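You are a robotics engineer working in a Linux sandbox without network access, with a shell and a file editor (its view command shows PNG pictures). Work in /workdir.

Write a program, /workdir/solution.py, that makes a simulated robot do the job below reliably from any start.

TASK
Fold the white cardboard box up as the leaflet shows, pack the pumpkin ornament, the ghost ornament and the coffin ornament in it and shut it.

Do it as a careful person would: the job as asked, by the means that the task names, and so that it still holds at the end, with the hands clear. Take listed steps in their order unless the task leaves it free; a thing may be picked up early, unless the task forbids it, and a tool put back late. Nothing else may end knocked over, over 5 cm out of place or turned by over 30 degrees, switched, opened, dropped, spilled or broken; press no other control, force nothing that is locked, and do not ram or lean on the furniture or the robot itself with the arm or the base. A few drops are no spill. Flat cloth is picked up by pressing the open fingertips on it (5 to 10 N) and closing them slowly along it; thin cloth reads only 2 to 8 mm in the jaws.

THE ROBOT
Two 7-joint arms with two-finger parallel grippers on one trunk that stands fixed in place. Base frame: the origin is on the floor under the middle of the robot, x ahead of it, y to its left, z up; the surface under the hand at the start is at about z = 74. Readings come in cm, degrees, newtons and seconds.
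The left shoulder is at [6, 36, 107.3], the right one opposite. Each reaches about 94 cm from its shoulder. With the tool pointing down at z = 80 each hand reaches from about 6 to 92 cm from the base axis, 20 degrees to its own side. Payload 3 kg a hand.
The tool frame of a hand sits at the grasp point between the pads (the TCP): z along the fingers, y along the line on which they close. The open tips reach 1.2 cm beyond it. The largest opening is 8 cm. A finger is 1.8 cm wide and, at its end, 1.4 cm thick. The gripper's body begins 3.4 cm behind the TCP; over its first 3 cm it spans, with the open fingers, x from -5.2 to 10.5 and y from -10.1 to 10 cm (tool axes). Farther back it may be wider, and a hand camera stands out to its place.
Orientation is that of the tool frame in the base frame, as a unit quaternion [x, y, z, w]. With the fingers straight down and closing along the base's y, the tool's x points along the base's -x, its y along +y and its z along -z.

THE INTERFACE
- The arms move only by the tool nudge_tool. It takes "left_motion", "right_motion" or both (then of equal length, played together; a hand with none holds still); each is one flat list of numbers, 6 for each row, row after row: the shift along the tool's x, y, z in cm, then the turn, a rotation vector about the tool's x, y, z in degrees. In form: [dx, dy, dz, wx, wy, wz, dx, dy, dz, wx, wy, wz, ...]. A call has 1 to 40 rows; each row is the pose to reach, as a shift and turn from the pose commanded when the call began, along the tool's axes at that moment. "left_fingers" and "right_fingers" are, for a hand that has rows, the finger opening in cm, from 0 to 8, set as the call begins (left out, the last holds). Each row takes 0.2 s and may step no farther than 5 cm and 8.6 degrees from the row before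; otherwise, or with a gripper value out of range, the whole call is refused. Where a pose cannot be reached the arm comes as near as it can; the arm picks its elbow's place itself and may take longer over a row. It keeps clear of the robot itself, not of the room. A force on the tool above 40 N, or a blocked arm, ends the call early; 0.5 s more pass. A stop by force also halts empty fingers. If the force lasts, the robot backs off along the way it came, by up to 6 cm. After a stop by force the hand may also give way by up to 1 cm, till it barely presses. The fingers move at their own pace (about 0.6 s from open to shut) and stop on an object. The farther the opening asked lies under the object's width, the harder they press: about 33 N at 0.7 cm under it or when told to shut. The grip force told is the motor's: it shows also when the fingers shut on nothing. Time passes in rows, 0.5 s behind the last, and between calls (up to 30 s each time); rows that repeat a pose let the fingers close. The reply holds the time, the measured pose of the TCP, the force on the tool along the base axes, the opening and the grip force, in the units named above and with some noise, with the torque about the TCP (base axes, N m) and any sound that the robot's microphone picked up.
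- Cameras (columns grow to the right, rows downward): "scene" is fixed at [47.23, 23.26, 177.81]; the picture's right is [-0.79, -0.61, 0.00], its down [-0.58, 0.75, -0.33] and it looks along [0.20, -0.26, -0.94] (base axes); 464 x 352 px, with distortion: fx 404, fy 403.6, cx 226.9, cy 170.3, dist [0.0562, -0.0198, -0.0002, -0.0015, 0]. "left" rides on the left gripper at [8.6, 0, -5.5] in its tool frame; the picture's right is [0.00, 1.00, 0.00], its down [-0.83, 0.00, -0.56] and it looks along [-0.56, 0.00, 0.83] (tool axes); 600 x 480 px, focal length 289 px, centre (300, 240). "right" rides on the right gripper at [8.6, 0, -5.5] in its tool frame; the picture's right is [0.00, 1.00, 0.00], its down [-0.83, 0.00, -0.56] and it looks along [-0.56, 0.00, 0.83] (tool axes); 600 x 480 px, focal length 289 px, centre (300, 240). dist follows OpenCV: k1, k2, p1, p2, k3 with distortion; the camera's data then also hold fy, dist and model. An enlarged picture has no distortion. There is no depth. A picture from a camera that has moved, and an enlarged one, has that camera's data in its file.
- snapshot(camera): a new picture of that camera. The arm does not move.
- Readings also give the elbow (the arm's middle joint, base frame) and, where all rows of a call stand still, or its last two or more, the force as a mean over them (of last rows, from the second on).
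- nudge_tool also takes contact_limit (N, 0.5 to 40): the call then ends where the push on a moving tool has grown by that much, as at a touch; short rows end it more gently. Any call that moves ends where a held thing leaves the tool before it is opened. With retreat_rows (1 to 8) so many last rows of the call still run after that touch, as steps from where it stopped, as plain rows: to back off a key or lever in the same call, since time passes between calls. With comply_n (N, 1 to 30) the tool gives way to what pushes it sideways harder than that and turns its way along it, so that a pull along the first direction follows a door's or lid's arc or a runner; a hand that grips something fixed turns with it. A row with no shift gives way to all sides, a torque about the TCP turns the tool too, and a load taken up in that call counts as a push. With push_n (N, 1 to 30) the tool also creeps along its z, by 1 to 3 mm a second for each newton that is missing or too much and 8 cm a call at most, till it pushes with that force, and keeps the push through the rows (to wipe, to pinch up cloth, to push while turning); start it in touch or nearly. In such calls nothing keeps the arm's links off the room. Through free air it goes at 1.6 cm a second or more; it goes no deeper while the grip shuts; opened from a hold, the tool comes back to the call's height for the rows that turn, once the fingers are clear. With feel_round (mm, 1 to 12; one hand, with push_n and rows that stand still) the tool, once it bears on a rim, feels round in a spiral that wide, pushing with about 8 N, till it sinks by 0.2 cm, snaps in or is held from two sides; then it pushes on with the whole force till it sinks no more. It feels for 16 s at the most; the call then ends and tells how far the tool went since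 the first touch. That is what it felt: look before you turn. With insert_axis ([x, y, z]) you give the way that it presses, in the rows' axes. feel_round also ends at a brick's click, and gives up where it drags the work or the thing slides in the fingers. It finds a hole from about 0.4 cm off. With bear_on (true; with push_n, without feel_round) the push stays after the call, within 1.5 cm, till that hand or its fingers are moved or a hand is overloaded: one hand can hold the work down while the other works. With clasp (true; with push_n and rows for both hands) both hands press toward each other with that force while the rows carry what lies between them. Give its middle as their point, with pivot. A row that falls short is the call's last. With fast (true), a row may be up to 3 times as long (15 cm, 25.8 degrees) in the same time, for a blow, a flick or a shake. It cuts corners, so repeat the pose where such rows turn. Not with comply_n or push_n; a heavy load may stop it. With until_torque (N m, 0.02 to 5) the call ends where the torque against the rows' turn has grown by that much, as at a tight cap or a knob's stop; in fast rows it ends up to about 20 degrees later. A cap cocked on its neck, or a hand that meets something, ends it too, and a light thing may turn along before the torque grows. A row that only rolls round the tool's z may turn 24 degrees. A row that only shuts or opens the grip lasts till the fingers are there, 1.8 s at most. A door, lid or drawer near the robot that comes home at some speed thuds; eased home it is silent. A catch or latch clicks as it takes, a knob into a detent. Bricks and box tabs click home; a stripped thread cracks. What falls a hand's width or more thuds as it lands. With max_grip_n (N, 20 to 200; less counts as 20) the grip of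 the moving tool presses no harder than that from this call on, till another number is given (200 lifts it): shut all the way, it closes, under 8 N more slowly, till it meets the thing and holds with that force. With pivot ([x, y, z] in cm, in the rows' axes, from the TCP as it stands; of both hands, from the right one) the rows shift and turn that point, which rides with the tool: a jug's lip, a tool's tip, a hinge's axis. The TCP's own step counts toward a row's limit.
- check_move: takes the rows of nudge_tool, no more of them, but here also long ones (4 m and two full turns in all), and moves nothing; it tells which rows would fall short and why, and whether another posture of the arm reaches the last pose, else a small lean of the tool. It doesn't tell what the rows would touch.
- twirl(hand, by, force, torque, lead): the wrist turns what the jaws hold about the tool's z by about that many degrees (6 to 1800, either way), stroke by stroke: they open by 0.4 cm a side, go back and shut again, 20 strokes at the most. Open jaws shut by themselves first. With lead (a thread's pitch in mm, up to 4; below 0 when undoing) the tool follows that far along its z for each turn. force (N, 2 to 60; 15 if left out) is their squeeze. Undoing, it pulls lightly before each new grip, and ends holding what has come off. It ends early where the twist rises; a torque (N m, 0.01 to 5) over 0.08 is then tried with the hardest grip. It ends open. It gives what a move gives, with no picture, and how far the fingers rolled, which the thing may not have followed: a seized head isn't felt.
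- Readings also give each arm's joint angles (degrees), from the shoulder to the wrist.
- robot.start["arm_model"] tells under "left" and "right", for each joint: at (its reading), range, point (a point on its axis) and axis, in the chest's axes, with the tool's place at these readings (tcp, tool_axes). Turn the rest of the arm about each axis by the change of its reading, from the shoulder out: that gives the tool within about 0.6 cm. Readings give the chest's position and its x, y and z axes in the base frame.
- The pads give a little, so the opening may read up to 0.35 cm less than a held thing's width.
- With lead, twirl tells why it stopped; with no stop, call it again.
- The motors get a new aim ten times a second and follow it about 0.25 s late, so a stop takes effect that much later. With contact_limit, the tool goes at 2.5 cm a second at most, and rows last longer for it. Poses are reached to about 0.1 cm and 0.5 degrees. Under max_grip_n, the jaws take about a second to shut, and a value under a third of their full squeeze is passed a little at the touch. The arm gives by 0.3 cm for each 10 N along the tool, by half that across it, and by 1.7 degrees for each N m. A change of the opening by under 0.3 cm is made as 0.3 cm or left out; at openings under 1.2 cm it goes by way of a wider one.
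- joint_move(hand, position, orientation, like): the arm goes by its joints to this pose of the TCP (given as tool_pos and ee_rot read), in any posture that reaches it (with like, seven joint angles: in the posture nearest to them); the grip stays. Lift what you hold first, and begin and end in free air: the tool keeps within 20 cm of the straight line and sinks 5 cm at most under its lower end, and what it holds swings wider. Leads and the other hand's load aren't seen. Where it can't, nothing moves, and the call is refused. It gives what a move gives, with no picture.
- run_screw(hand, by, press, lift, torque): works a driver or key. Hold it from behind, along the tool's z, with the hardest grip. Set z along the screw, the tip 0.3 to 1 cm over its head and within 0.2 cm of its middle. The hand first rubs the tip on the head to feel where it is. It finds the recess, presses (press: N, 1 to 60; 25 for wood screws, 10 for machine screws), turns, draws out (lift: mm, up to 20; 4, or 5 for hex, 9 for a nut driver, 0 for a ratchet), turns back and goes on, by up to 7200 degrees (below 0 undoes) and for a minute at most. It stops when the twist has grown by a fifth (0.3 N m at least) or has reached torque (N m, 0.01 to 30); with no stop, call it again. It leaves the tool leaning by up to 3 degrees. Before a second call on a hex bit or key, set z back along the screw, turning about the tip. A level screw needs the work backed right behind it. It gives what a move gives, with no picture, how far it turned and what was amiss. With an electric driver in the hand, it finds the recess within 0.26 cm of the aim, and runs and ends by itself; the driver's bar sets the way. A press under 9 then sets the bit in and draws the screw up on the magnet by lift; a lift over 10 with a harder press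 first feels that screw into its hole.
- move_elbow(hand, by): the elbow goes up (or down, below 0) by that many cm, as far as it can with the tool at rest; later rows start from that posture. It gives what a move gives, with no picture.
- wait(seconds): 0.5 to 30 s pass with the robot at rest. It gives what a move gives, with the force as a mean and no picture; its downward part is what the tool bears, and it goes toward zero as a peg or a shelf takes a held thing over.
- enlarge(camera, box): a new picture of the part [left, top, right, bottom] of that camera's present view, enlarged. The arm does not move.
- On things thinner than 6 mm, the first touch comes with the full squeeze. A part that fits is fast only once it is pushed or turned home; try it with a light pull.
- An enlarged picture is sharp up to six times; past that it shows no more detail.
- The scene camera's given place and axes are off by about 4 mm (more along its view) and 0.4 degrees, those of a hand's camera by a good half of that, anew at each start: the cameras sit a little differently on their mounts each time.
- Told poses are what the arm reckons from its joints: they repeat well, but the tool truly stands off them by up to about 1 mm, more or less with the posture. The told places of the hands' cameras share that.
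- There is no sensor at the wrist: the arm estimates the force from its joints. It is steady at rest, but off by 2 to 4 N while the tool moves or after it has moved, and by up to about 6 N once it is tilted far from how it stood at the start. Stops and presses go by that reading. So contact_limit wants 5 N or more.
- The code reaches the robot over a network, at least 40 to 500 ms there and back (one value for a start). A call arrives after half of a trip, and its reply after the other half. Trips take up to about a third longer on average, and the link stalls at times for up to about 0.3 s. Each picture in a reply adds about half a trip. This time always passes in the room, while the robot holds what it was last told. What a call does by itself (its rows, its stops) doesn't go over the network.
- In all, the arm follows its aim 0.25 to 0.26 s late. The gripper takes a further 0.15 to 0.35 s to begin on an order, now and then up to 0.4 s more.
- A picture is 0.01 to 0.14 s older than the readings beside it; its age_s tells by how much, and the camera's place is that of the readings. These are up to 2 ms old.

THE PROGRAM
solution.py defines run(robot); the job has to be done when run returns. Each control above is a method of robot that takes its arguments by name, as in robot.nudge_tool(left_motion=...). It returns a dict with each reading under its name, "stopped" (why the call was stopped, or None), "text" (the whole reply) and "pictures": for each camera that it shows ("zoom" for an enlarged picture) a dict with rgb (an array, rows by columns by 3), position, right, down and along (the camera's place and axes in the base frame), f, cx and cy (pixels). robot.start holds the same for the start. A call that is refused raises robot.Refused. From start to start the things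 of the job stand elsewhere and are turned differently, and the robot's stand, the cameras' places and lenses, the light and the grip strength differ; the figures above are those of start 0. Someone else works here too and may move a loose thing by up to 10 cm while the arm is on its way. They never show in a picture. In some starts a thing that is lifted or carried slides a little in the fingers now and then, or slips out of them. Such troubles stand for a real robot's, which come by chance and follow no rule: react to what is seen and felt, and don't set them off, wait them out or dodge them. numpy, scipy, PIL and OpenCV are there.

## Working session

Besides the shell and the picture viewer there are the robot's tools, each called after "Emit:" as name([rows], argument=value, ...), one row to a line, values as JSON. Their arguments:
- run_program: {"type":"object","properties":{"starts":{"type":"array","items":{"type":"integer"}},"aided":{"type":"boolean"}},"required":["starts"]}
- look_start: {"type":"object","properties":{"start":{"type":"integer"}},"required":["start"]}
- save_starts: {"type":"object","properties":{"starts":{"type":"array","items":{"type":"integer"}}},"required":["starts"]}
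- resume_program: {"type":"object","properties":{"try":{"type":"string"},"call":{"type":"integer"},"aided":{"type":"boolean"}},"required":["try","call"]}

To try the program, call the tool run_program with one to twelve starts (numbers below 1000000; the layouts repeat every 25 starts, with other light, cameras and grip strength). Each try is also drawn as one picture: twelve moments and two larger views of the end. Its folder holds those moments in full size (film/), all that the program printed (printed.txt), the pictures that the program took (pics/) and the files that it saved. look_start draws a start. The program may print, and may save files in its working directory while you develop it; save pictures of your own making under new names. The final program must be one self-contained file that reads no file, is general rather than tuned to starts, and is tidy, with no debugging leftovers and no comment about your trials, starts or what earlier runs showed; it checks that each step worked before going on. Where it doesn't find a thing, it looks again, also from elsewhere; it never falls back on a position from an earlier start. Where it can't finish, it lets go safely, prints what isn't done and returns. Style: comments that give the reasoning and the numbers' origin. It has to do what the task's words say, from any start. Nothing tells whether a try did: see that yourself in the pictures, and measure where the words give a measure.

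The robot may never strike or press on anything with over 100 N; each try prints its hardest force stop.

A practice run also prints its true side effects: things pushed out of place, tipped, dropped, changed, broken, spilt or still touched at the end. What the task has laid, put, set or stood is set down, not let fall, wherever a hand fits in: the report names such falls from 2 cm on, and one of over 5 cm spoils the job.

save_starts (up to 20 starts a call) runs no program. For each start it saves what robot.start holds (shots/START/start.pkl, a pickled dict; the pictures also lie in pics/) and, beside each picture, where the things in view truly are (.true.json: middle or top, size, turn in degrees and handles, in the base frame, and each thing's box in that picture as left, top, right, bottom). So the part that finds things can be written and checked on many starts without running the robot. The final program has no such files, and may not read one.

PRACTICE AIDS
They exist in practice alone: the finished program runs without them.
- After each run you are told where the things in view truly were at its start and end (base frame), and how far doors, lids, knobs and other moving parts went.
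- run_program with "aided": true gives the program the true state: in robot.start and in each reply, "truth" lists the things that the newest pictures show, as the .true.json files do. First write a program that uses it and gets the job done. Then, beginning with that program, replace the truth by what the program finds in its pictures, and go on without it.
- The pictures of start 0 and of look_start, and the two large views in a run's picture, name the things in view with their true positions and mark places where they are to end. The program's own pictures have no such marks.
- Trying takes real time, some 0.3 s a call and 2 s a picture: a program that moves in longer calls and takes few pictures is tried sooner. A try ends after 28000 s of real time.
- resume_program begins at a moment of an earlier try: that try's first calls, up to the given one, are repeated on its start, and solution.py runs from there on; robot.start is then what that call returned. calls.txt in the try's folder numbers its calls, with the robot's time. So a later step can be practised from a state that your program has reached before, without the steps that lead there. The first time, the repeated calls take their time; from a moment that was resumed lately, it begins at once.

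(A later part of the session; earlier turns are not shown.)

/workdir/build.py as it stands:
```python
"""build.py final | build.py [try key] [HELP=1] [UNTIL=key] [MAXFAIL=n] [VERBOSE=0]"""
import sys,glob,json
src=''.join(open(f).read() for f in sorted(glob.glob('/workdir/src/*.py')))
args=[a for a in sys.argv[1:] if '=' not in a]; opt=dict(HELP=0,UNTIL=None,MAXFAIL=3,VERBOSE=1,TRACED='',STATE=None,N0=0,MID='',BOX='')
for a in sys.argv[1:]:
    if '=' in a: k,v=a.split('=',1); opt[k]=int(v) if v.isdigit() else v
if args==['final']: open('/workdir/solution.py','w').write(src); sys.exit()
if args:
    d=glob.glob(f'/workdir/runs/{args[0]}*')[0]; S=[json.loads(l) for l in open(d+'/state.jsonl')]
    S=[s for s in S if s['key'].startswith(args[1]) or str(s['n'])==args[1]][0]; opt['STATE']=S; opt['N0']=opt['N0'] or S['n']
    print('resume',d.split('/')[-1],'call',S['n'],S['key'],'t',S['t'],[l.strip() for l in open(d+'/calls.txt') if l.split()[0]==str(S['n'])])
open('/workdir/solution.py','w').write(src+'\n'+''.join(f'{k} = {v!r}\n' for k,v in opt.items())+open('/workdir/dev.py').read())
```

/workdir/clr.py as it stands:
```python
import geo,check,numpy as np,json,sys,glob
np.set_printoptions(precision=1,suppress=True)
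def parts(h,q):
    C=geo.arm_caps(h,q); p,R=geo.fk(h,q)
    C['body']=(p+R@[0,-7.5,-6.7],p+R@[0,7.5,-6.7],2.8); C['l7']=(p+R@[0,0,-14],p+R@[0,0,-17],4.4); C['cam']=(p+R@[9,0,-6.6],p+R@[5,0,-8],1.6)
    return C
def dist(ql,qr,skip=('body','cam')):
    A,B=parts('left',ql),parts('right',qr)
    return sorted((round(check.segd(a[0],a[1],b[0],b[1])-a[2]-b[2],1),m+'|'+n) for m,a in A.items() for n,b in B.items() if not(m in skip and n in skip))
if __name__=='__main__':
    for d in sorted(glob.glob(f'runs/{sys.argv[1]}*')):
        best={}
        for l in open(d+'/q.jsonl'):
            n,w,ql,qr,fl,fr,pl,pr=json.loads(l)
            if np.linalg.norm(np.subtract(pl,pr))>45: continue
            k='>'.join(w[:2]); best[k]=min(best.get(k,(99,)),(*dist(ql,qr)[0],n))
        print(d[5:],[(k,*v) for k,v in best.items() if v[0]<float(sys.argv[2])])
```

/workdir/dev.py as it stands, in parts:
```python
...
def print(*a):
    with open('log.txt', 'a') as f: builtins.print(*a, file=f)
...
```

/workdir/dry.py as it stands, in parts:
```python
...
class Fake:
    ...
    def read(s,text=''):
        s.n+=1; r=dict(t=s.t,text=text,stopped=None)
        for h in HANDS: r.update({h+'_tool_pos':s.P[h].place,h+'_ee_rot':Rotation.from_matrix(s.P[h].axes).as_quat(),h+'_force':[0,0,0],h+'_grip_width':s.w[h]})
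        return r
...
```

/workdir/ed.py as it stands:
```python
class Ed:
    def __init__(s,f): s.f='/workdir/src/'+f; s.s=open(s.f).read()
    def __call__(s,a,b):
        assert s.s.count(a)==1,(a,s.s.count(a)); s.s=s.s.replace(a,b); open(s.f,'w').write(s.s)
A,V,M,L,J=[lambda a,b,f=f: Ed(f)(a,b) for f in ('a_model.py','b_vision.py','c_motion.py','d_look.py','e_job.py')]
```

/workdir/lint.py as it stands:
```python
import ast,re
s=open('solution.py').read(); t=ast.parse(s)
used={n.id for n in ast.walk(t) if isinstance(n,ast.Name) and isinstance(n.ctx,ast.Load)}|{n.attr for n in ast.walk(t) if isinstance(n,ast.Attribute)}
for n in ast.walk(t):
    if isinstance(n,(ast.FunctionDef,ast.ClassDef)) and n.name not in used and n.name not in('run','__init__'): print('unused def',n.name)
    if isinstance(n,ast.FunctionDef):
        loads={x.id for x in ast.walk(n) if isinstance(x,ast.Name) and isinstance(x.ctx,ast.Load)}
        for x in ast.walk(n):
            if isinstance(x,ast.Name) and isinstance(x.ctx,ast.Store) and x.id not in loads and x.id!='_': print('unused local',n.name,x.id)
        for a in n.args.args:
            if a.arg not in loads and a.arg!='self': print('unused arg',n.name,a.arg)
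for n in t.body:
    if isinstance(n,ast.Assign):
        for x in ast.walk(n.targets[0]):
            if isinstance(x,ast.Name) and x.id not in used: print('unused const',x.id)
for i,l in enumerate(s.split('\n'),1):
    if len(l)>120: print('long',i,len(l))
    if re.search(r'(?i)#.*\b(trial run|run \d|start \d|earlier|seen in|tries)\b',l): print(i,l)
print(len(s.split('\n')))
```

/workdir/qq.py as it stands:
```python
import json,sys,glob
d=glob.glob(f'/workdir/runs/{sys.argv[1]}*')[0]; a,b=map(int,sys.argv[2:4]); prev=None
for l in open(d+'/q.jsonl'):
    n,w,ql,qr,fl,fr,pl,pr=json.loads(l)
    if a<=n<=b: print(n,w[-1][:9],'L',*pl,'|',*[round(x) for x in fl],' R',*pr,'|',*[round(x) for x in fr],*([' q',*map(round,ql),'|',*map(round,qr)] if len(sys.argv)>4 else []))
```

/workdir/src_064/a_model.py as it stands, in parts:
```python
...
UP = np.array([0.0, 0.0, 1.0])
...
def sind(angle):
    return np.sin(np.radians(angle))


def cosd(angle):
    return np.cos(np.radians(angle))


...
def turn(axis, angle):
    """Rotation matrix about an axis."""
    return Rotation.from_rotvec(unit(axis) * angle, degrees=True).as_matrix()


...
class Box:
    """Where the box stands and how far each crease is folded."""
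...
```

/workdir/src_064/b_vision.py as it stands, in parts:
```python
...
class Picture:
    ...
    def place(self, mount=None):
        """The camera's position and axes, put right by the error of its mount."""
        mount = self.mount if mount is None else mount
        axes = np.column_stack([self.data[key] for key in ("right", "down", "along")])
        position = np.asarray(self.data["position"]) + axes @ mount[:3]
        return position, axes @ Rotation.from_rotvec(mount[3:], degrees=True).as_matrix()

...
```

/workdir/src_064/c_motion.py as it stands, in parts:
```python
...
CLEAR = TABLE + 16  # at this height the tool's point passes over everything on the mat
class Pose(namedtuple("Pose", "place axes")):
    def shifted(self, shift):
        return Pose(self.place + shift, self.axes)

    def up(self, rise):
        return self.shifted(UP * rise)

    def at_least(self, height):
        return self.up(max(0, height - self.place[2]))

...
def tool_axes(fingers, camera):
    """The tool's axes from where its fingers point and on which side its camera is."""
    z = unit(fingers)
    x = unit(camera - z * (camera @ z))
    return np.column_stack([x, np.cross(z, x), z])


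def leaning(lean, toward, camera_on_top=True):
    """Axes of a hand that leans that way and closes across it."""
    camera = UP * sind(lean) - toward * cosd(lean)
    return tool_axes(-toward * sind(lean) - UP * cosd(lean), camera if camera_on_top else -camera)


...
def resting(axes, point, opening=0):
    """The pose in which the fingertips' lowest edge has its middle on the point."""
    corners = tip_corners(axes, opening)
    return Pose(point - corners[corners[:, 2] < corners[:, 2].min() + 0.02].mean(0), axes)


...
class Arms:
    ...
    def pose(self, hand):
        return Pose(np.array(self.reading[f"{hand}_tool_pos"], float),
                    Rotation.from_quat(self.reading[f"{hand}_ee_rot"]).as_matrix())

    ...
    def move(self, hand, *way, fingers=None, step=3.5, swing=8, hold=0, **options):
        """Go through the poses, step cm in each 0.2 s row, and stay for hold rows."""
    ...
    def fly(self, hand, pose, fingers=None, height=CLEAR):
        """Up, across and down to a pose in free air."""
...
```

```bash
cd /workdir && sed -n 52,73p runs/064_start215/calls.txt | cut -c1-60 | paste - - - - ; echo; sed -n 52,73p runs/065_start215/calls.txt | cut -c1-60 | paste - - - -; python3 qq.py 065_start215 54 70 q; python3 clr.py 065 12; cat runs/065_start215/log.txt | head -20
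```

```text
52 81.6 s nudge_tool	53 83.0 s nudge_tool	54 85.1 s nudge_tool	55 87.1 s nudge_tool
56 88.7 s nudge_tool	57 91.6 s nudge_tool	58 92.7 s wait	59 92.8 s snapshot
60 96.0 s nudge_tool	61 98.8 s nudge_tool	62 100.0 s nudge_tool	63 101.2 s nudge_tool
64 102.4 s nudge_tool	65 103.6 s nudge_tool	66 104.8 s nudge_tool	67 106.9 s nudge_tool
68 109.5 s nudge_tool	69 111.0 s nudge_tool	70 112.6 s nudge_tool	71 114.2 s nudge_tool
72 116.8 s nudge_tool	73 119.4 s nudge_tool		

52 82.3 s nudge_tool	53 83.8 s nudge_tool	54 85.8 s nudge_tool	55 87.8 s nudge_tool
56 89.4 s nudge_tool	57 92.2 s nudge_tool	58 93.3 s wait	59 93.4 s snapshot
60 96.4 s nudge_tool	61 99.2 s nudge_tool	62 100.4 s nudge_tool	63 101.7 s nudge_tool
64 102.9 s nudge_tool	65 104.2 s nudge_tool	66 105.8 s nudge_tool	67 107.0 s nudge_tool
68 108.3 s nudge_tool	69 109.5 s nudge_tool	70 110.9 s nudge_tool	71 112.7 s nudge_tool
72 114.7 s nudge_tool	73 118.9 s nudge_tool		
54 hold_down L 37.99 41.43 100.0 | 0 0 0  R 60.14 1.37 75.8 | -2 -1 8  q 1 -36 -12 163 -9 53 -3 | -16 68 56 114 38 -16 76
55 hold_down L 37.98 41.43 100.0 | 0 0 0  R 60.05 1.31 75.78 | 2 4 22  q 1 -36 -12 163 -9 53 -3 | -16 69 56 114 37 -17 76
56 hold_down L 37.97 41.42 100.01 | 0 0 0  R 60.05 1.31 75.78 | 0 2 26  q 1 -36 -12 163 -9 53 -3 | -16 69 56 114 37 -17 76
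57 look_down L 67.65 18.77 96.07 | -1 0 0  R 60.04 1.22 75.79 | -1 2 27  q 16 22 -1 105 0 53 0 | -16 69 56 114 37 -17 76
60 bend_inwa L 48.75 12.04 90.05 | 0 0 0  R 60.04 1.22 75.79 | 0 1 27  q 20 10 2 135 42 48 57 | -17 69 56 114 37 -17 76
61 bend_inwa L 48.74 12.05 76.75 | 1 0 2  R 60.04 1.22 75.79 | 0 1 27  q 18 29 6 130 52 36 44 | -17 69 56 114 37 -17 76
62 bend_inwa L 48.75 12.04 75.96 | 0 0 1  R 60.04 1.22 75.79 | 0 1 27  q 20 30 4 130 54 36 42 | -17 69 56 114 37 -17 76
63 bend_inwa L 48.79 12.08 75.58 | 0 0 1  R 60.04 1.22 75.79 | 0 1 28  q 20 31 4 130 54 36 42 | -17 69 56 114 37 -17 76
64 bend_inwa L 48.78 12.07 75.35 | 1 0 2  R 60.04 1.22 75.79 | 0 1 27  q 19 31 4 129 54 35 42 | -17 69 56 114 37 -17 76
65 bend_inwa L 48.78 12.08 75.17 | -1 0 5  R 60.04 1.22 75.79 | 0 1 27  q 19 31 4 129 54 35 41 | -16 69 56 114 37 -17 76
66 bend_inwa L 50.8 11.15 76.83 | -1 1 0  R 60.04 1.22 75.79 | 0 1 27  q 20 31 3 126 51 38 45 | -16 69 56 114 37 -17 76
67 bend_inwa L 50.85 11.19 76.17 | 0 0 2  R 60.04 1.22 75.79 | 0 1 27  q 20 32 4 126 51 37 45 | -17 69 56 114 37 -17 76
68 bend_inwa L 50.83 11.18 75.88 | 0 0 2  R 60.04 1.22 75.79 | 0 1 27  q 20 32 4 126 51 37 44 | -17 69 56 114 37 -17 76
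69 bend_inwa L 50.87 11.17 75.79 | 0 0 6  R 60.04 1.22 75.79 | 0 1 27  q 20 32 4 126 52 37 44 | -16 69 56 114 37 -17 76
70 bend_inwa L 48.85 12.08 76.55 | 1 -2 0  R 60.04 1.22 75.79 | 0 1 27  q 19 29 4 130 53 36 43 | -17 69 56 114 37 -17 76
065_start215 [('raise_sides>raise_side', np.float64(5.0), 'cam|wrist', 80)]
065_start221 [('raise_sides>raise_side', np.float64(5.2), 'cam|wrist', 82)]
  [48] look l s0.97 (64.9,12.4,157) e[-0.06 -0.09 -0.36]
== [48] raise_sides[] t73 strip[-19.25  42.5 ]
  [56] press lag[0.2  0.14 1.14] F26 
  [59] look l s0.90 (64.9,12.4,157) e[-0.01 -0.1  -0.39]
  [69] feel z75.79 
  [74] lift_edge NS=16
  [78] bend_inward NS=85 NFE=-4 NBE=-4
  [83] look l s0.69 (65.0,12.3,156) e[-0.04 -0.07  0.44] NS=84/85
  [102] look l s0.87 (61.1,14.0,-180) e[-0.   -0.25  0.19]
  [115] press lag[0.29 0.22 1.35] F29 off[0.  0.2]
  [118] look l s0.79 (61.1,14.1,-180) e[ 0.03 -0.09  0.28]
  [123] feel z75.53 
  [128] lift_edge FS=17
  [132] bend_inward FS=83
  [137] look l s0.75 (60.9,14.1,-179) e[-0.07 -0.1  -0.31] FS=82/83
dev stop
end [145] t288 box(61,14,-179) FW=0 BW=-0 lid=0 flap=-0 fw=0 nw=0
```

```bash
cd /workdir && sed -n 76,100p runs/064_start221/calls.txt | cut -c1-60 | paste - - - - ; echo; sed -n 76,100p runs/065_start221/calls.txt | cut -c1-60 | paste - - - -; python3 qq.py 065_start221 76 96 q
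```

```text
76 133.9 s nudge_tool	77 140.9 s nudge_tool	78 148.6 s wait	79 151.5 s nudge_tool
80 153.9 s nudge_tool	81 155.2 s nudge_tool	82 158.1 s nudge_tool	83 159.3 s wait
84 159.6 s snapshot	85 162.5 s nudge_tool	86 167.0 s nudge_tool	87 171.0 s nudge_tool
88 172.8 s nudge_tool	89 175.1 s nudge_tool	90 176.0 s nudge_tool	91 177.9 s nudge_tool
92 179.0 s nudge_tool	93 180.0 s joint_move	94 180.9 s nudge_tool	95 181.9 s nudge_tool
96 182.8 s nudge_tool	97 188.4 s joint_move	98 191.0 s nudge_tool	99 192.2 s wait
100 192.4 s snapshot			

76 137.1 s nudge_tool	77 139.0 s nudge_tool	78 145.9 s nudge_tool	79 153.7 s wait
80 156.6 s nudge_tool	81 159.0 s nudge_tool	82 160.3 s nudge_tool	83 163.2 s nudge_tool
84 164.4 s wait	85 164.7 s snapshot	86 167.9 s nudge_tool	87 172.3 s nudge_tool
88 176.3 s nudge_tool	89 181.3 s joint_move	90 182.2 s nudge_tool	91 184.2 s nudge_tool
92 185.3 s nudge_tool	93 186.2 s joint_move	94 189.8 s nudge_tool	95 191.9 s nudge_tool
96 193.4 s nudge_tool	97 196.0 s nudge_tool	98 198.9 s nudge_tool	99 200.8 s nudge_tool
100 202.1 s nudge_tool			
76 bend_inwa L 45.33 14.55 79.04 | 2 0 -2  R 58.19 3.66 75.75 | -1 -1 29  q 11 21 11 140 53 33 44 | -14 69 56 115 35 -18 77
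77 bend_inwa L 47.29 13.75 75.83 | 0 1 -1  R 58.18 3.66 75.75 | -1 -1 28  q 11 28 13 135 57 29 38 | -14 69 56 115 35 -18 77
78 bend_inwa L 54.81 10.94 77.97 | -6 4 9  R 58.16 3.66 75.75 | -1 -1 28  q 13 32 9 122 47 36 49 | -14 69 56 115 35 -18 77
80 bend_inwa L 49.85 12.82 81.33 | 1 2 -1  R 58.19 3.66 75.75 | 0 -1 29  q 12 22 10 134 50 35 47 | -14 69 56 115 35 -18 77
81 raise_sid L 49.84 12.82 81.33 | 1 1 -1  R 58.18 3.63 77.22 | 1 1 -1  q 12 22 10 134 50 35 47 | -14 65 56 116 38 -16 78
82 look_down L 49.91 12.9 89.94 | 1 0 -2  R 58.19 3.63 77.2 | 1 0 -1  q 12 9 9 136 43 44 56 | -14 65 56 116 38 -16 78
83 look_down L 52.02 26.7 96.0 | 1 1 -1  R 58.19 3.62 77.21 | 2 0 -2  q 8 -4 3 141 1 43 -1 | -14 65 56 116 38 -16 78
86 raise_sid L 52.03 26.67 95.98 | 0 0 -1  R 58.05 3.68 89.99 | 1 0 -1  q 8 -4 4 141 1 43 0 | -14 41 57 122 48 -5 86
87 raise_sid L 52.0 26.68 95.98 | 0 0 0  R 38.03 -41.33 100.08 | 1 1 -2  q 8 -4 4 141 1 43 0 | -160 47 126 166 11 49 81
88 raise_sid L 52.0 26.68 95.98 | 0 1 -2  R 38.02 -41.39 100.01 | -1 2 -1  q 8 -4 4 141 1 43 0 | -133 60 124 160 -49 72 29
90 raise_sid L 52.01 26.67 95.98 | 1 0 0  R 38.09 -41.38 99.98 | 0 1 0  q 8 -4 4 141 1 43 0 | -15 -36 6 164 4 52 -13
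91 raise_sid L 38.04 41.34 99.91 | 0 1 0  R 38.12 -41.38 99.96 | 0 1 0  q -2 -36 -8 164 -6 52 -17 | -15 -36 6 164 4 52 -13
92 raise_sid L 38.04 41.37 100.0 | 1 -1 0  R 38.1 -41.37 99.98 | -1 0 0  q -5 -36 -5 164 -4 52 -6 | -15 -36 6 164 4 52 -13
94 shift_box L 53.74 13.18 89.99 | -1 2 1  R 38.04 -41.37 100.01 | 0 0 0  q 23 12 3 131 -1 37 -85 | -15 -36 6 164 4 52 -13
95 shift_box L 53.76 13.18 81.17 | -1 0 1  R 38.05 -41.38 100.0 | 0 0 1  q 23 24 2 131 -2 26 -84 | -15 -36 6 164 4 52 -13
96 shift_box L 53.75 13.18 77.72 | 0 1 0  R 38.04 -41.38 100.0 | -1 0 1  q 23 29 2 130 -3 22 -84 | -15 -36 6 164 4 52 -13
```

```bash
cd /workdir && python3 - <<'EOF'
import glob,json,re,numpy as np,collections
odd=collections.Counter(); n=0
for d in sorted(glob.glob('runs/05[78]*')+glob.glob('runs/065*')):
    try: Q=[json.loads(l) for l in open(d+'/q.jsonl')]
    except Exception: continue
    n+=1; seen=set()
    for c,w,ql,qr,fl,fr,pl,pr in Q:
        for h,q in (('L',ql),('R',qr)):
            if abs(q[0])>100: seen.add((h,'>'.join(w)))
    for s in seen: odd[s]+=1
print(n,odd.most_common(12))
# felt table heights beside a side/wing edge
z=[]
for f in glob.glob('runs/0[56]*/log.txt'):
    L=open(f).read().split('\n')
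    for a,b in zip(L,L[1:]):
        m=re.search(r'feel z(\S+)',a)
        if m and 'lift_edge' in b: z.append((b.split('lift_edge')[1].split()[:1] or ['?'])[0].split('=')[0]+' '+m[1])
g=collections.defaultdict(list)
for s in z: k,v=s.split(); g[k].append(float(v))
for k,v in g.items(): print(k,len(v),np.round(sorted(v),2)[[0,1%len(v),len(v)//2,-1]])
exec(open('src/a_model.py').read()+open('src/c_motion.py').read())
for lean in (30,32):
    ax=turn([0,1,0],3)@leaning(lean,np.array([0,1.,0])); print(lean,resting(ax,np.array([0,0,74.])).place)
b=Box(60,10,180); print(resting(tool_axes(b.v*sind(-6)-UP*cosd(6),-b.u),np.array([0,0,74.])).place)
EOF
```

```text
26 [(('R', 'raise_sides>raise_side'), 7), (('L', 'find_box'), 3), (('L', 'raise_sides'), 1), (('R', 'find_box'), 1)]
off[0.2 9 [75.37 75.48 75.54 75.76]
fw 1 [75.58 75.58 75.58 75.58]
off[-0. 5 [75.35 75.39 75.5  75.8 ]
off[ 3 [75.38 75.78 75.78 75.8 ]
off[0.1 16 [75.44 75.52 75.64 75.82]
off[-0.2 1 [75.61 75.61 75.61 75.61]
off[0.3 4 [75.57 75.61 75.72 75.74]
off[0. 7 [75.33 75.34 75.51 75.81]
WT 3 [75.41 75.43 75.43 75.67]
flap 2 [75.34 75.5  75.5  75.5 ]
off[-0.3 1 [75.55 75.55 75.55 75.55]
off[-0.1 1 [75.5 75.5 75.5 75.5]
NS 1 [75.79 75.79 75.79 75.79]
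FS 2 [75.53 75.75 75.75 75.75]
nw 1 [75.78 75.78 75.78 75.78]
off[0.4 2 [75.75 75.76 75.76 75.76]
30 [-1.30107494 -0.18942286 75.54211639]
32 [-1.30077589 -0.13793855 75.54782268]
[2.22044605e-16 1.24909663e+00 7.53177851e+01]
```

```bash
cd /workdir && python3 - <<'EOF'
from ed import *
M('''        self.move(hand, self.aim[hand].at_least(CLEAR))
        self.move(hand, Pose(pose.place, self.aim[hand].axes))
        self.fly(hand, pose)
''','''        # It is set upright while still well out; leaning close to the shoulder, it would twist the arm.
        aside = pose.shifted([np.clip(self.aim[hand].place[0] - pose.place[0], 0, 18), 0, 0])
        self.move(hand, self.aim[hand].at_least(CLEAR), Pose(aside.place, self.aim[hand].axes))
        self.fly(hand, aside)
        self.move(hand, pose)
''')
J('''        except Trouble:  # they are beyond the table's rim and have to pass just over it
            self.move(hand, beside.up(1.2), on_top.up(1), step=1)
''','''        except Trouble:
            level = -np.inf
        if level < -0.3:  # more than the arm's error: they are beyond the table's rim and have to pass just over it
            self.move(hand, beside.up(1.2), on_top.up(1), step=1)
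''')
J('''# (u, v) of each ornament in the box and whether the fingers close along v there. The fingers are
# 2.5 cm thick at the walls' top, so the last one goes in crosswise.
SLOTS = {"ghost": (3.2, 2.3, True), "coffin": (-3.2, 2.3, True), "pumpkin": (-1.0, -3.0, False)}
''','''# In the task's order: (u, v) of each ornament in the box and whether the fingers close along v there.
# The fingers are 2.5 cm thick at the walls' top, so the last one goes in crosswise.
SLOTS = {"pumpkin": (3.2, 1.8, True), "ghost": (-3.2, 2.3, True), "coffin": (-1.8, -3.1, False)}
''')
EOF
python3 build.py final; python3 lint.py; python3 build.py HELP=0 VERBOSE=0 MAXFAIL=3; cat rep.py
```

```text
1656
"""rep.py RUN: anomalies only"""
import sys,glob,re,numpy as np
for d in sorted([d for a in sys.argv[1].split(',') for d in glob.glob(f'/workdir/runs/{a}*')],key=lambda d:int(d.split('start')[1])):
    out=[]; prev=''
    for l in open(d+'/log.txt'):
        l=l.strip(); keep=True
        if l.startswith('=='): keep=False
        elif '] look ' in l:
            s=float(re.search(r' s(\d\.\d+)',l)[1]); e=re.search(r'e\[(.*?)\]',l); e=np.abs(np.array(e[1].split(),float)) if e else np.zeros(3)
            keep=s<.72 or e[:2].max()>.27 or e[2]>1 or any(abs(int(a)-int(b))>6 for a,b in re.findall(r'=(-?\d+)/(-?\d+)',l))
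        elif re.search(r'\] (ghost|coffin|pumpkin) s',l):
            m=re.search(r's(-?\d\.\d+) \[(.*?)\] (-?\d+)(?: \[(.*?)\] (\S+) (\S+))?',l)
            keep=float(m[1])<.6 or (m[4] and (np.linalg.norm(np.array(m[2].split(),float)-np.array(m[4].split(','),float)[:2])>.6 or abs((float(m[3])-float(m[5])+90)%180-90)>9 or float(m[6])>3))
        elif 'heard: click, click' in l or 'hand out of reach' in l and 'row 1' in l: keep=False
        elif re.match(r'\[\d+\] \w+ ',l) and 'STOP' not in l and 'heard' not in l and 'reach' not in l:
            o=re.search(r'off\[(.*?)\]',l); keep=bool(o) and np.abs(np.array(o[1].split(),float)).max()>.7
            A=dict(re.findall(r'(\w+)=(-?\d+)',l)); A={k:int(v) for k,v in A.items()}; w=l.split()[1]
            lim={'bend_inward':[('FS',79),('NS',79),('fw',90),('nw',90)],'lift_edge':[('FS',13),('NS',13),('fw',13),('nw',13),('flap',13),('WT',7)],'fold_flap':[('flap',57)],'raise_front_wall':[('FW',47)],'raise_lid':[('BW',19)],'roll_front_wall':[('FW',88)]}.get(w,[])
            keep=keep or any(A.get(k,999)<v for k,v in lim) or (w in sys.argv[2:])
        elif l.startswith('The box is'): keep=False; out.append('DONE')
        if keep: out.append(re.sub(r'\s+',' ',l).replace(' (the readings are from after the stop)','').replace('; the commanded pose is now the measured one','')[:170])
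    print('##',d.split('start')[1],'|',' '.join(out[-2:]) if out[-2:-1]==['DONE'] else out[-1]); 
    for l in out[:-2 if out[-2:-1]==['DONE'] else -1]: print('  ',l)
```

Emit:
run_program(starts=[223,224,225,226,227,228,230,231,232,233,234,238], aided=true)

```text
start 223: the program ran to its end; ended at 1254 s after 574 calls; force stops 0; side effects: none; picture: runs/066_start223/film.png
truly, at the start (base frame, cm): white cardboard box middle [70.9, 19.7, 74.1], turned -174.0 degrees; pumpkin ornament middle [59.5, -18.3, 75.8], turned -104.0 degrees; white cardboard box inside top [71.0, 19.5, 74.3], turned -174.0 degrees; ghost ornament middle [67.9, -20.4, 75.8], turned -104.0 degrees; coffin ornament middle [76.4, -22.6, 75.8], turned -104.0 degrees; ornament board middle [67.9, -20.4, 74.4], turned -104.0 degrees; white cardboard box lid flap middle [74.1, -10.5, 74.1], turned to 0.0 degrees (shut 90.0, open 0.0); white cardboard box right lid wing middle [64.1, -2.2, 74.1], turned to 0.0 degrees (shut 90.0, open 0.0); pumpkin lid middle [78.6, -36.5, 77.7], turned -90.0 degrees; white cardboard box right side middle [60.9, 18.7, 74.1], turned to -0.0 degrees (shut 90.0, open 0.0); white cardboard box right front ear middle [59.8, 29.3, 74.1], turned to -0.0 degrees (shut 90.0, open 0.0); white cardboard box lid middle [73.1, -0.9, 74.1], turned to 0.0 degrees (shut 90.0, open 0.0); white cardboard box right back ear middle [62.0, 8.1, 74.1], turned to 0.0 degrees (shut 90.0, open 0.0); plywood bat middle [85.8, -36.5, 77.6], turned -90.0 degrees; white cardboard box front wall middle [69.8, 30.3, 74.1], turned to -0.0 degrees (shut 90.0, open 0.0); white cardboard box wall top middle [69.6, 33.0, 74.1], turned to -0.0 degrees (shut 90.0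, open 0.0)
truly, at the end (base frame, cm): white cardboard box middle [59.1, 19.5, 74.1], turned -180.0 degrees; pumpkin ornament middle [62.2, 17.5, 75.2], turned -88.0 degrees; white cardboard box inside top [59.1, 19.3, 74.3], turned -180.0 degrees; ghost ornament middle [55.2, 17.0, 75.2], turned -89.0 degrees; white cardboard box wall top middle [59.1, 27.3, 79.1], turned to 88.2 degrees (shut 90.0, open 0.0); white cardboard box front wall middle [59.1, 27.6, 76.6], turned to 89.4 degrees (shut 90.0, open 0.0); white cardboard box inner wall middle [59.1, 26.9, 76.7], turned to 90.9 degrees (shut 90.0, open 0.0); white cardboard box right side middle [51.4, 19.4, 76.6], turned to 89.5 degrees (shut 90.0, open 0.0); white cardboard box right lid wing middle [51.9, 19.0, 76.9], turned to 89.6 degrees (shut 90.0, open 0.0); white cardboard box lid middle [59.1, 18.8, 78.8], turned to 94.2 degrees (shut 90.0, open 0.0); white cardboard box right back ear middle [54.2, 11.6, 76.6], turned to 89.5 degrees (shut 90.0, open 0.0); folded orange t-shirt middle [70.6, 54.5, 77.1], turned -89.0 degrees; white cardboard box left side middle [66.7, 19.5, 76.6], turned to 89.5 degrees (shut 90.0, open 0.0); white cardboard box back wall middle [59.1, 11.2, 76.6], turned to 87.5 degrees (shut 90.0, open 0.0); folded orange t-shirt middle [71.6, 54.9, 75.0], turned -91.0 degrees; ornament board middle [67.9, -20.4, 74.4], turned -104.0 degrees
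truly, parts that move: white cardboard box lid flap turns from 90 (shut) to 0 (open) degrees: 0 at the start, 0 to 109 on the way, 85.5 at the end; white cardboard box right lid wing turns from 90 (shut) to 0 (open) degrees: 0 at the start, 0 to 161.4 on the way, 89.6 at the end; white cardboard box right side turns from 90 (shut) to 0 (open) degrees: -0 at the start, -0 to 142.2 on the way, 89.5 at the end; white cardboard box right front ear turns from 90 (shut) to 0 (open) degrees: -0 at the start, -12.4 to 157.3 on the way, 89.6 at the end; white cardboard box lid turns from 90 (shut) to 0 (open) degrees: 0 at the start, -0.8 to 94.2 on the way, 94.2 at the end; white cardboard box right back ear turns from 90 (shut) to 0 (open) degrees: 0 at the start, -12.7 to 155.6 on the way, 89.5 at the end; white cardboard box front wall turns from 90 (shut) to 0 (open) degrees: -0 at the start, -0 to 90.6 on the way, 89.4 at the end; white cardboard box wall top turns from 90 (shut) to 0 (open) degrees: -0 at the start, -0 to 97.4 on the way, 88.2 at the end

start 224: the program ran to its end; ended at 1269 s after 559 calls; force stops 0; side effects: none; picture: runs/066_start224/film.png
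truly, at the start (base frame, cm): white cardboard box middle [65.1, 20.4, 74.1], turned 164.0 degrees; pumpkin ornament middle [58.2, -24.9, 75.8], turned -91.0 degrees; white cardboard box inside top [65.0, 20.3, 74.3], turned 164.0 degrees; ghost ornament middle [66.8, -25.0, 75.8], turned -91.0 degrees; coffin ornament middle [75.6, -25.1, 75.8], turned -91.0 degrees; white cardboard box right side middle [55.4, 23.3, 74.1], turned to -0.0 degrees (shut 90.0, open 0.0); white cardboard box right back ear middle [52.4, 13.1, 74.1], turned to 0.0 degrees (shut 90.0, open 0.0); white cardboard box right front ear middle [58.4, 33.6, 74.1], turned to -0.0 degrees (shut 90.0, open 0.0); white cardboard box back wall middle [62.1, 10.2, 74.1], turned to -0.0 degrees (shut 90.0, open 0.0); white cardboard box lid flap middle [56.5, -8.7, 74.1], turned to 0.0 degrees (shut 90.0, open 0.0); white cardboard box front wall middle [68.1, 30.6, 74.1], turned to -0.0 degrees (shut 90.0, open 0.0); ornament board middle [66.8, -25.0, 74.4], turned -91.0 degrees; white cardboard box wall top middle [68.8, 33.3, 74.1], turned to -0.0 degrees (shut 90.0, open 0.0); white cardboard box right lid wing middle [50.4, 2.8, 74.1], turned to 0.0 degrees (shut 90.0, open 0.0); white cardboard box left side middle [74.8, 17.6, 74.1], turned to -0.0 degrees (shut 90.0, open 0.0); white cardboard box inner wall middle [69.6, 35.9, 74.1], turned to 0.0 degrees (shut 90.0, open 0.0)
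truly, at the end (base frame, cm): white cardboard box middle [63.4, 12.0, 74.1], turned 180.0 degrees; pumpkin ornament middle [66.7, 10.2, 75.2], turned -91.0 degrees; white cardboard box inside top [63.4, 11.9, 74.3], turned 180.0 degrees; ghost ornament middle [60.3, 9.7, 75.2], turned -91.0 degrees; white cardboard box wall top middle [63.4, 19.9, 79.1], turned to 89.0 degrees (shut 90.0, open 0.0); white cardboard box front wall middle [63.4, 20.2, 76.6], turned to 89.4 degrees (shut 90.0, open 0.0); white cardboard box inner wall middle [63.4, 19.5, 76.6], turned to 90.2 degrees (shut 90.0, open 0.0); white cardboard box lid flap middle [63.4, 19.0, 76.4], turned to 84.8 degrees (shut 90.0, open 0.0); white cardboard box right side middle [55.8, 12.0, 76.6], turned to 89.7 degrees (shut 90.0, open 0.0); ornament board middle [66.8, -25.0, 74.4], turned -91.0 degrees; white cardboard box right lid wing middle [56.2, 11.6, 76.8], turned to 90.3 degrees (shut 90.0, open 0.0); folded orange t-shirt middle [70.6, 54.6, 77.1], turned -89.0 degrees; folded orange t-shirt middle [71.6, 55.0, 75.0], turned -91.0 degrees; white cardboard box lid middle [63.4, 11.3, 78.7], turned to 94.9 degrees (shut 90.0, open 0.0)
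truly, parts that move: white cardboard box right side turns from 90 (shut) to 0 (open) degrees: -0 at the start, -0 to 142.8 on the way, 89.7 at the end; white cardboard box right back ear turns from 90 (shut) to 0 (open) degrees: 0 at the start, -14 to 158.8 on the way, 89.5 at the end; white cardboard box right front ear turns from 90 (shut) to 0 (open) degrees: -0 at the start, -13.8 to 157.2 on the way, 89.6 at the end; white cardboard box back wall turns from 90 (shut) to 0 (open) degrees: -0 at the start, -0.2 to 90.5 on the way, 87.6 at the end; white cardboard box lid flap turns from 90 (shut) to 0 (open) degrees: 0 at the start, 0 to 111.1 on the way, 84.8 at the end; white cardboard box front wall turns from 90 (shut) to 0 (open) degrees: -0 at the start, -0 to 90.6 on the way, 89.4 at the end; white cardboard box wall top turns from 90 (shut) to 0 (open) degrees: -0 at the start, -0 to 97.9 on the way, 89 at the end; white cardboard box right lid wing turns from 90 (shut) to 0 (open) degrees: 0 at the start, 0 to 165.3 on the way, 90.3 at the end

start 225: the program ran to its end; ended at 1177 s after 561 calls; force stops 0; side effects: none; picture: runs/066_start225/film.png
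truly, at the start (base frame, cm): white cardboard box middle [75.0, 21.7, 74.1], turned 157.0 degrees; pumpkin ornament middle [61.0, -20.6, 75.8], turned -94.0 degrees; white cardboard box inside top [74.9, 21.5, 74.3], turned 157.0 degrees; ghost ornament middle [69.5, -21.1, 75.8], turned -94.0 degrees; coffin ornament middle [78.3, -21.7, 75.8], turned -94.0 degrees; ornament board middle [69.5, -21.1, 74.4], turned -94.0 degrees; white cardboard box right back ear middle [61.5, 16.0, 74.1], turned to 0.0 degrees (shut 90.0, open 0.0); white cardboard box right lid wing middle [58.3, 6.0, 74.1], turned to 0.0 degrees (shut 90.0, open 0.0); white cardboard box right side middle [65.7, 25.7, 74.1], turned to -0.0 degrees (shut 90.0, open 0.0); pumpkin lid middle [78.6, -36.5, 77.7], turned -90.0 degrees; white cardboard box lid flap middle [63.0, -6.2, 74.1], turned to 0.0 degrees (shut 90.0, open 0.0); white cardboard box back wall middle [70.8, 11.9, 74.1], turned to -0.0 degrees (shut 90.0, open 0.0); white cardboard box lid middle [66.8, 2.7, 74.1], turned to 0.0 degrees (shut 90.0, open 0.0); plywood bat middle [85.8, -36.5, 77.6], turned -90.0 degrees; white cardboard box right front ear middle [70.0, 35.6, 74.1], turned to -0.0 degrees (shut 90.0, open 0.0); white cardboard box left lid wing middle [75.0, -1.2, 74.1], turned to 0.0 degrees (shut 90.0, open 0.0)
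truly, at the end (base frame, cm): white cardboard box middle [60.1, 16.7, 74.1], turned -180.0 degrees; pumpkin ornament middle [63.3, 14.8, 75.2], turned -85.0 degrees; white cardboard box inside top [60.1, 16.5, 74.3], turned -180.0 degrees; ghost ornament middle [56.9, 14.3, 75.2], turned -89.0 degrees; white cardboard box wall top middle [60.0, 24.5, 79.1], turned to 88.4 degrees (shut 90.0, open 0.0); white cardboard box front wall middle [60.0, 24.9, 76.6], turned to 89.4 degrees (shut 90.0, open 0.0); white cardboard box inner wall middle [60.0, 24.2, 76.6], turned to 90.8 degrees (shut 90.0, open 0.0); white cardboard box right side middle [52.4, 16.7, 76.6], turned to 89.5 degrees (shut 90.0, open 0.0); white cardboard box right lid wing middle [52.9, 16.3, 76.9], turned to 89.9 degrees (shut 90.0, open 0.0); white cardboard box lid middle [60.1, 16.1, 78.8], turned to 93.3 degrees (shut 90.0, open 0.0); folded orange t-shirt middle [70.6, 54.5, 77.1], turned -89.0 degrees; white cardboard box right back ear middle [55.2, 8.8, 76.6], turned to 89.5 degrees (shut 90.0, open 0.0); folded orange t-shirt middle [71.6, 54.9, 75.0], turned -91.0 degrees
truly, parts that move: white cardboard box right back ear turns from 90 (shut) to 0 (open) degrees: 0 at the start, -16 to 156.8 on the way, 89.5 at the end; white cardboard box right lid wing turns from 90 (shut) to 0 (open) degrees: 0 at the start, 0 to 163.7 on the way, 89.9 at the end; white cardboard box right side turns from 90 (shut) to 0 (open) degrees: -0 at the start, -0 to 143.4 on the way, 89.5 at the end; white cardboard box lid flap turns from 90 (shut) to 0 (open) degrees: 0 at the start, 0 to 110.4 on the way, 86.6 at the end; white cardboard box back wall turns from 90 (shut) to 0 (open) degrees: -0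 at the start, -0.1 to 90.5 on the way, 88.5 at the end; white cardboard box lid turns from 90 (shut) to 0 (open) degrees: 0 at the start, -0.8 to 93.3 on the way, 93.3 at the end; white cardboard box right front ear turns from 90 (shut) to 0 (open) degrees: -0 at the start, -15.3 to 158.5 on the way, 89.6 at the end; white cardboard box left lid wing turns from 90 (shut) to 0 (open) degrees: 0 at the start, 0 to 163.6 on the way, 95.8 at the end

start 226: the program ran to its end; ended at 1284 s after 634 calls; force stops 0; side effects: none; picture: runs/066_start226/film.png
truly, at the start (base frame, cm): white cardboard box middle [73.7, 24.6, 74.1], turned 161.0 degrees; pumpkin ornament middle [60.8, -23.4, 75.8], turned -72.0 degrees; white cardboard box inside top [73.7, 24.4, 74.3], turned 161.0 degrees; ghost ornament middle [69.0, -20.7, 75.8], turned -72.0 degrees; coffin ornament middle [77.4, -18.0, 75.8], turned -72.0 degrees; white cardboard box right back ear middle [60.7, 17.8, 74.1], turned to 0.0 degrees (shut 90.0, open 0.0); white cardboard box right lid wing middle [58.3, 7.6, 74.1], turned to 0.0 degrees (shut 90.0, open 0.0); white cardboard box back wall middle [70.3, 14.5, 74.1], turned to -0.0 degrees (shut 90.0, open 0.0); white cardboard box right side middle [64.1, 27.9, 74.1], turned to -0.0 degrees (shut 90.0, open 0.0); white cardboard box lid middle [67.0, 5.0, 74.1], turned to 0.0 degrees (shut 90.0, open 0.0); ornament board middle [69.0, -20.7, 74.4], turned -72.0 degrees; pumpkin lid middle [78.6, -36.5, 77.7], turned -90.0 degrees; white cardboard box lid flap middle [63.8, -4.1, 74.1], turned to 0.0 degrees (shut 90.0, open 0.0); white cardboard box left back ear middle [79.8, 11.3, 74.1], turned to 0.0 degrees (shut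 90.0, open 0.0); white cardboard box left lid wing middle [75.5, 1.7, 74.1], turned to 0.0 degrees (shut 90.0, open 0.0); white cardboard box right front ear middle [67.7, 38.0, 74.1], turned to -0.0 degrees (shut 90.0, open 0.0)
truly, at the end (base frame, cm): white cardboard box middle [58.9, 17.9, 74.1], turned 180.0 degrees; pumpkin ornament middle [62.0, 15.8, 75.2], turned -92.0 degrees; white cardboard box inside top [58.9, 17.7, 74.3], turned 180.0 degrees; ghost ornament middle [55.7, 15.5, 75.2], turned -93.0 degrees; coffin ornament middle [57.3, 21.0, 75.2], turned 6.0 degrees; white cardboard box wall top middle [59.0, 25.7, 79.1], turned to 88.3 degrees (shut 90.0, open 0.0); white cardboard box front wall middle [59.0, 26.1, 76.6], turned to 89.4 degrees (shut 90.0, open 0.0); white cardboard box inner wall middle [59.0, 25.3, 76.6], turned to 90.8 degrees (shut 90.0, open 0.0); white cardboard box lid flap middle [58.9, 24.9, 76.5], turned to 85.0 degrees (shut 90.0, open 0.0); white cardboard box right side middle [51.2, 17.9, 76.6], turned to 89.6 degrees (shut 90.0, open 0.0); white cardboard box right lid wing middle [51.7, 17.5, 76.9], turned to 89.8 degrees (shut 90.0, open 0.0); white cardboard box lid middle [58.9, 17.2, 78.8], turned to 94.6 degrees (shut 90.0, open 0.0); folded orange t-shirt middle [70.6, 54.6, 77.1], turned -89.0 degrees; white cardboard box right back ear middle [53.9, 10.1, 76.6], turned to 89.5 degrees (shut 90.0, open 0.0); white cardboard box left lid wing middle [66.0, 17.3, 76.9], turned to 92.7 degrees (shut 90.0, open 0.0); folded orange t-shirt middle [71.6, 55.0, 75.0], turned -91.0 degrees
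truly, parts that move: white cardboard box right back ear turns from 90 (shut) to 0 (open) degrees: 0 at the start, -14.7 to 159.1 on the way, 89.5 at the end; white cardboard box right lid wing turns from 90 (shut) to 0 (open) degrees: 0 at the start, 0 to 162.5 on the way, 89.8 at the end; white cardboard box back wall turns from 90 (shut) to 0 (open) degrees: -0 at the start, -0.3 to 90.5 on the way, 87.6 at the end; white cardboard box right side turns from 90 (shut) to 0 (open) degrees: -0 at the start, -0 to 143.1 on the way, 89.6 at the end; white cardboard box lid turns from 90 (shut) to 0 (open) degrees: 0 at the start, -0.5 to 94.7 on the way, 94.6 at the end; white cardboard box lid flap turns from 90 (shut) to 0 (open) degrees: 0 at the start, 0 to 112.1 on the way, 85 at the end; white cardboard box left back ear turns from 90 (shut) to 0 (open) degrees: 0 at the start, -9.7 to 157.8 on the way, 89.5 at the end; white cardboard box left lid wing turns from 90 (shut) to 0 (open) degrees: 0 at the start, 0 to 162.8 on the way, 92.7 at the end

start 227: the program ran to its end; ended at 1108 s after 569 calls; force stops 0; side effects: none; picture: runs/066_start227/film.png
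truly, at the start (base frame, cm): white cardboard box middle [69.0, 23.3, 74.1], turned -180.0 degrees; pumpkin ornament middle [58.4, -17.4, 75.8], turned -107.0 degrees; white cardboard box inside top [69.0, 23.1, 74.3], turned -180.0 degrees; ghost ornament middle [66.6, -19.9, 75.8], turned -107.0 degrees; coffin ornament middle [75.1, -22.4, 75.8], turned -107.0 degrees; white cardboard box right side middle [58.9, 23.3, 74.1], turned to -0.0 degrees (shut 90.0, open 0.0); white cardboard box right back ear middle [59.0, 12.7, 74.1], turned to 0.0 degrees (shut 90.0, open 0.0); white cardboard box right front ear middle [58.9, 34.0, 74.1], turned to -0.0 degrees (shut 90.0, open 0.0); ornament board middle [66.6, -19.9, 74.4], turned -107.0 degrees; white cardboard box back wall middle [69.0, 12.6, 74.1], turned to -0.0 degrees (shut 90.0, open 0.0); white cardboard box right lid wing middle [60.0, 2.2, 74.1], turned to 0.0 degrees (shut 90.0, open 0.0); white cardboard box front wall middle [69.0, 33.9, 74.1], turned to -0.0 degrees (shut 90.0, open 0.0); white cardboard box wall top middle [69.0, 36.7, 74.1], turned to -0.0 degrees (shut 90.0, open 0.0); pumpkin lid middle [78.6, -36.5, 77.7], turned -90.0 degrees; white cardboard box inner wall middle [69.0, 39.4, 74.1], turned to 0.0 degrees (shut 90.0, open 0.0); white cardboard box lid flap middle [69.1, -7.1, 74.1], turned to 0.0 degrees (shut 90.0, open 0.0)
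truly, at the end (base frame, cm): white cardboard box middle [58.9, 20.6, 74.1], turned 180.0 degrees; pumpkin ornament middle [62.0, 18.6, 75.2], turned -90.0 degrees; white cardboard box inside top [58.9, 20.4, 74.3], turned 180.0 degrees; ghost ornament middle [55.6, 18.1, 75.2], turned -90.0 degrees; white cardboard box wall top middle [58.9, 28.5, 79.1], turned to 87.9 degrees (shut 90.0, open 0.0); white cardboard box front wall middle [58.9, 28.8, 76.6], turned to 89.4 degrees (shut 90.0, open 0.0); white cardboard box right side middle [51.3, 20.6, 76.6], turned to 89.4 degrees (shut 90.0, open 0.0); white cardboard box inner wall middle [58.9, 28.1, 76.7], turned to 91.3 degrees (shut 90.0, open 0.0); white cardboard box right lid wing middle [51.7, 20.2, 76.9], turned to 89.6 degrees (shut 90.0, open 0.0); white cardboard box lid middle [58.9, 20.0, 78.8], turned to 93.2 degrees (shut 90.0, open 0.0); white cardboard box right back ear middle [54.0, 12.8, 76.6], turned to 89.5 degrees (shut 90.0, open 0.0); folded orange t-shirt middle [70.6, 54.6, 77.1], turned -89.0 degrees; white cardboard box left side middle [66.6, 20.6, 76.6], turned to 89.4 degrees (shut 90.0, open 0.0); white cardboard box back wall middle [58.9, 12.4, 76.6], turned to 88.5 degrees (shut 90.0, open 0.0); folded orange t-shirt middle [71.6, 55.0, 75.0], turned -91.0 degrees; ornament board middle [66.6, -19.9, 74.4], turned -107.0 degrees
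truly, parts that move: white cardboard box right side turns from 90 (shut) to 0 (open) degrees: -0 at the start, -0 to 141.3 on the way, 89.4 at the end; white cardboard box right back ear turns from 90 (shut) to 0 (open) degrees: 0 at the start, -10.9 to 156.7 on the way, 89.5 at the end; white cardboard box right front ear turns from 90 (shut) to 0 (open) degrees: -0 at the start, -10.6 to 158.6 on the way, 89.6 at the end; white cardboard box back wall turns from 90 (shut) to 0 (open) degrees: -0 at the start, -0.5 to 90.5 on the way, 88.5 at the end; white cardboard box right lid wing turns from 90 (shut) to 0 (open) degrees: 0 at the start, 0 to 163.6 on the way, 89.6 at the end; white cardboard box front wall turns from 90 (shut) to 0 (open) degrees: -0 at the start, -0 to 90.6 on the way, 89.4 at the end; white cardboard box wall top turns from 90 (shut) to 0 (open) degrees: -0 at the start, -0 to 97.5 on the way, 87.9 at the end; white cardboard box inner wall turns from 90 (shut) to 0 (open) degrees: 0 at the start, 0 to 107.8 on the way, 91.3 at the end

start 228: the program ran to its end; ended at 1145 s after 570 calls; force stops 0; side effects: none; picture: runs/066_start228/film.png
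truly, at the start (base frame, cm): white cardboard box middle [72.1, 22.9, 74.1], turned 167.0 degrees; pumpkin ornament middle [58.2, -18.2, 75.8], turned -101.0 degrees; white cardboard box inside top [72.1, 22.7, 74.3], turned 167.0 degrees; ghost ornament middle [66.7, -19.9, 75.8], turned -101.0 degrees; coffin ornament middle [75.3, -21.7, 75.8], turned -101.0 degrees; ornament board middle [66.7, -19.9, 74.4], turned -101.0 degrees; pumpkin lid middle [78.6, -36.5, 77.7], turned -90.0 degrees; plywood bat middle [85.8, -36.5, 77.6], turned -90.0 degrees; white cardboard box lid flap middle [65.3, -6.7, 74.1], turned to 0.0 degrees (shut 90.0, open 0.0); white cardboard box right side middle [62.3, 25.2, 74.1], turned to -0.0 degrees (shut 90.0, open 0.0); white cardboard box right back ear middle [59.9, 14.9, 74.1], turned to 0.0 degrees (shut 90.0, open 0.0); hopper tube middle [92.8, -36.5, 81.0], turned -90.0 degrees; white cardboard box right front ear middle [64.7, 35.7, 74.1], turned to -0.0 degrees (shut 90.0, open 0.0); hopper parts board middle [87.6, -36.5, 75.0], turned -90.0 degrees; white cardboard box right lid wing middle [58.5, 4.5, 74.1], turned to 0.0 degrees (shut 90.0, open 0.0); white cardboard box lid middle [67.5, 2.7, 74.1], turned to 0.0 degrees (shut 90.0, open 0.0)
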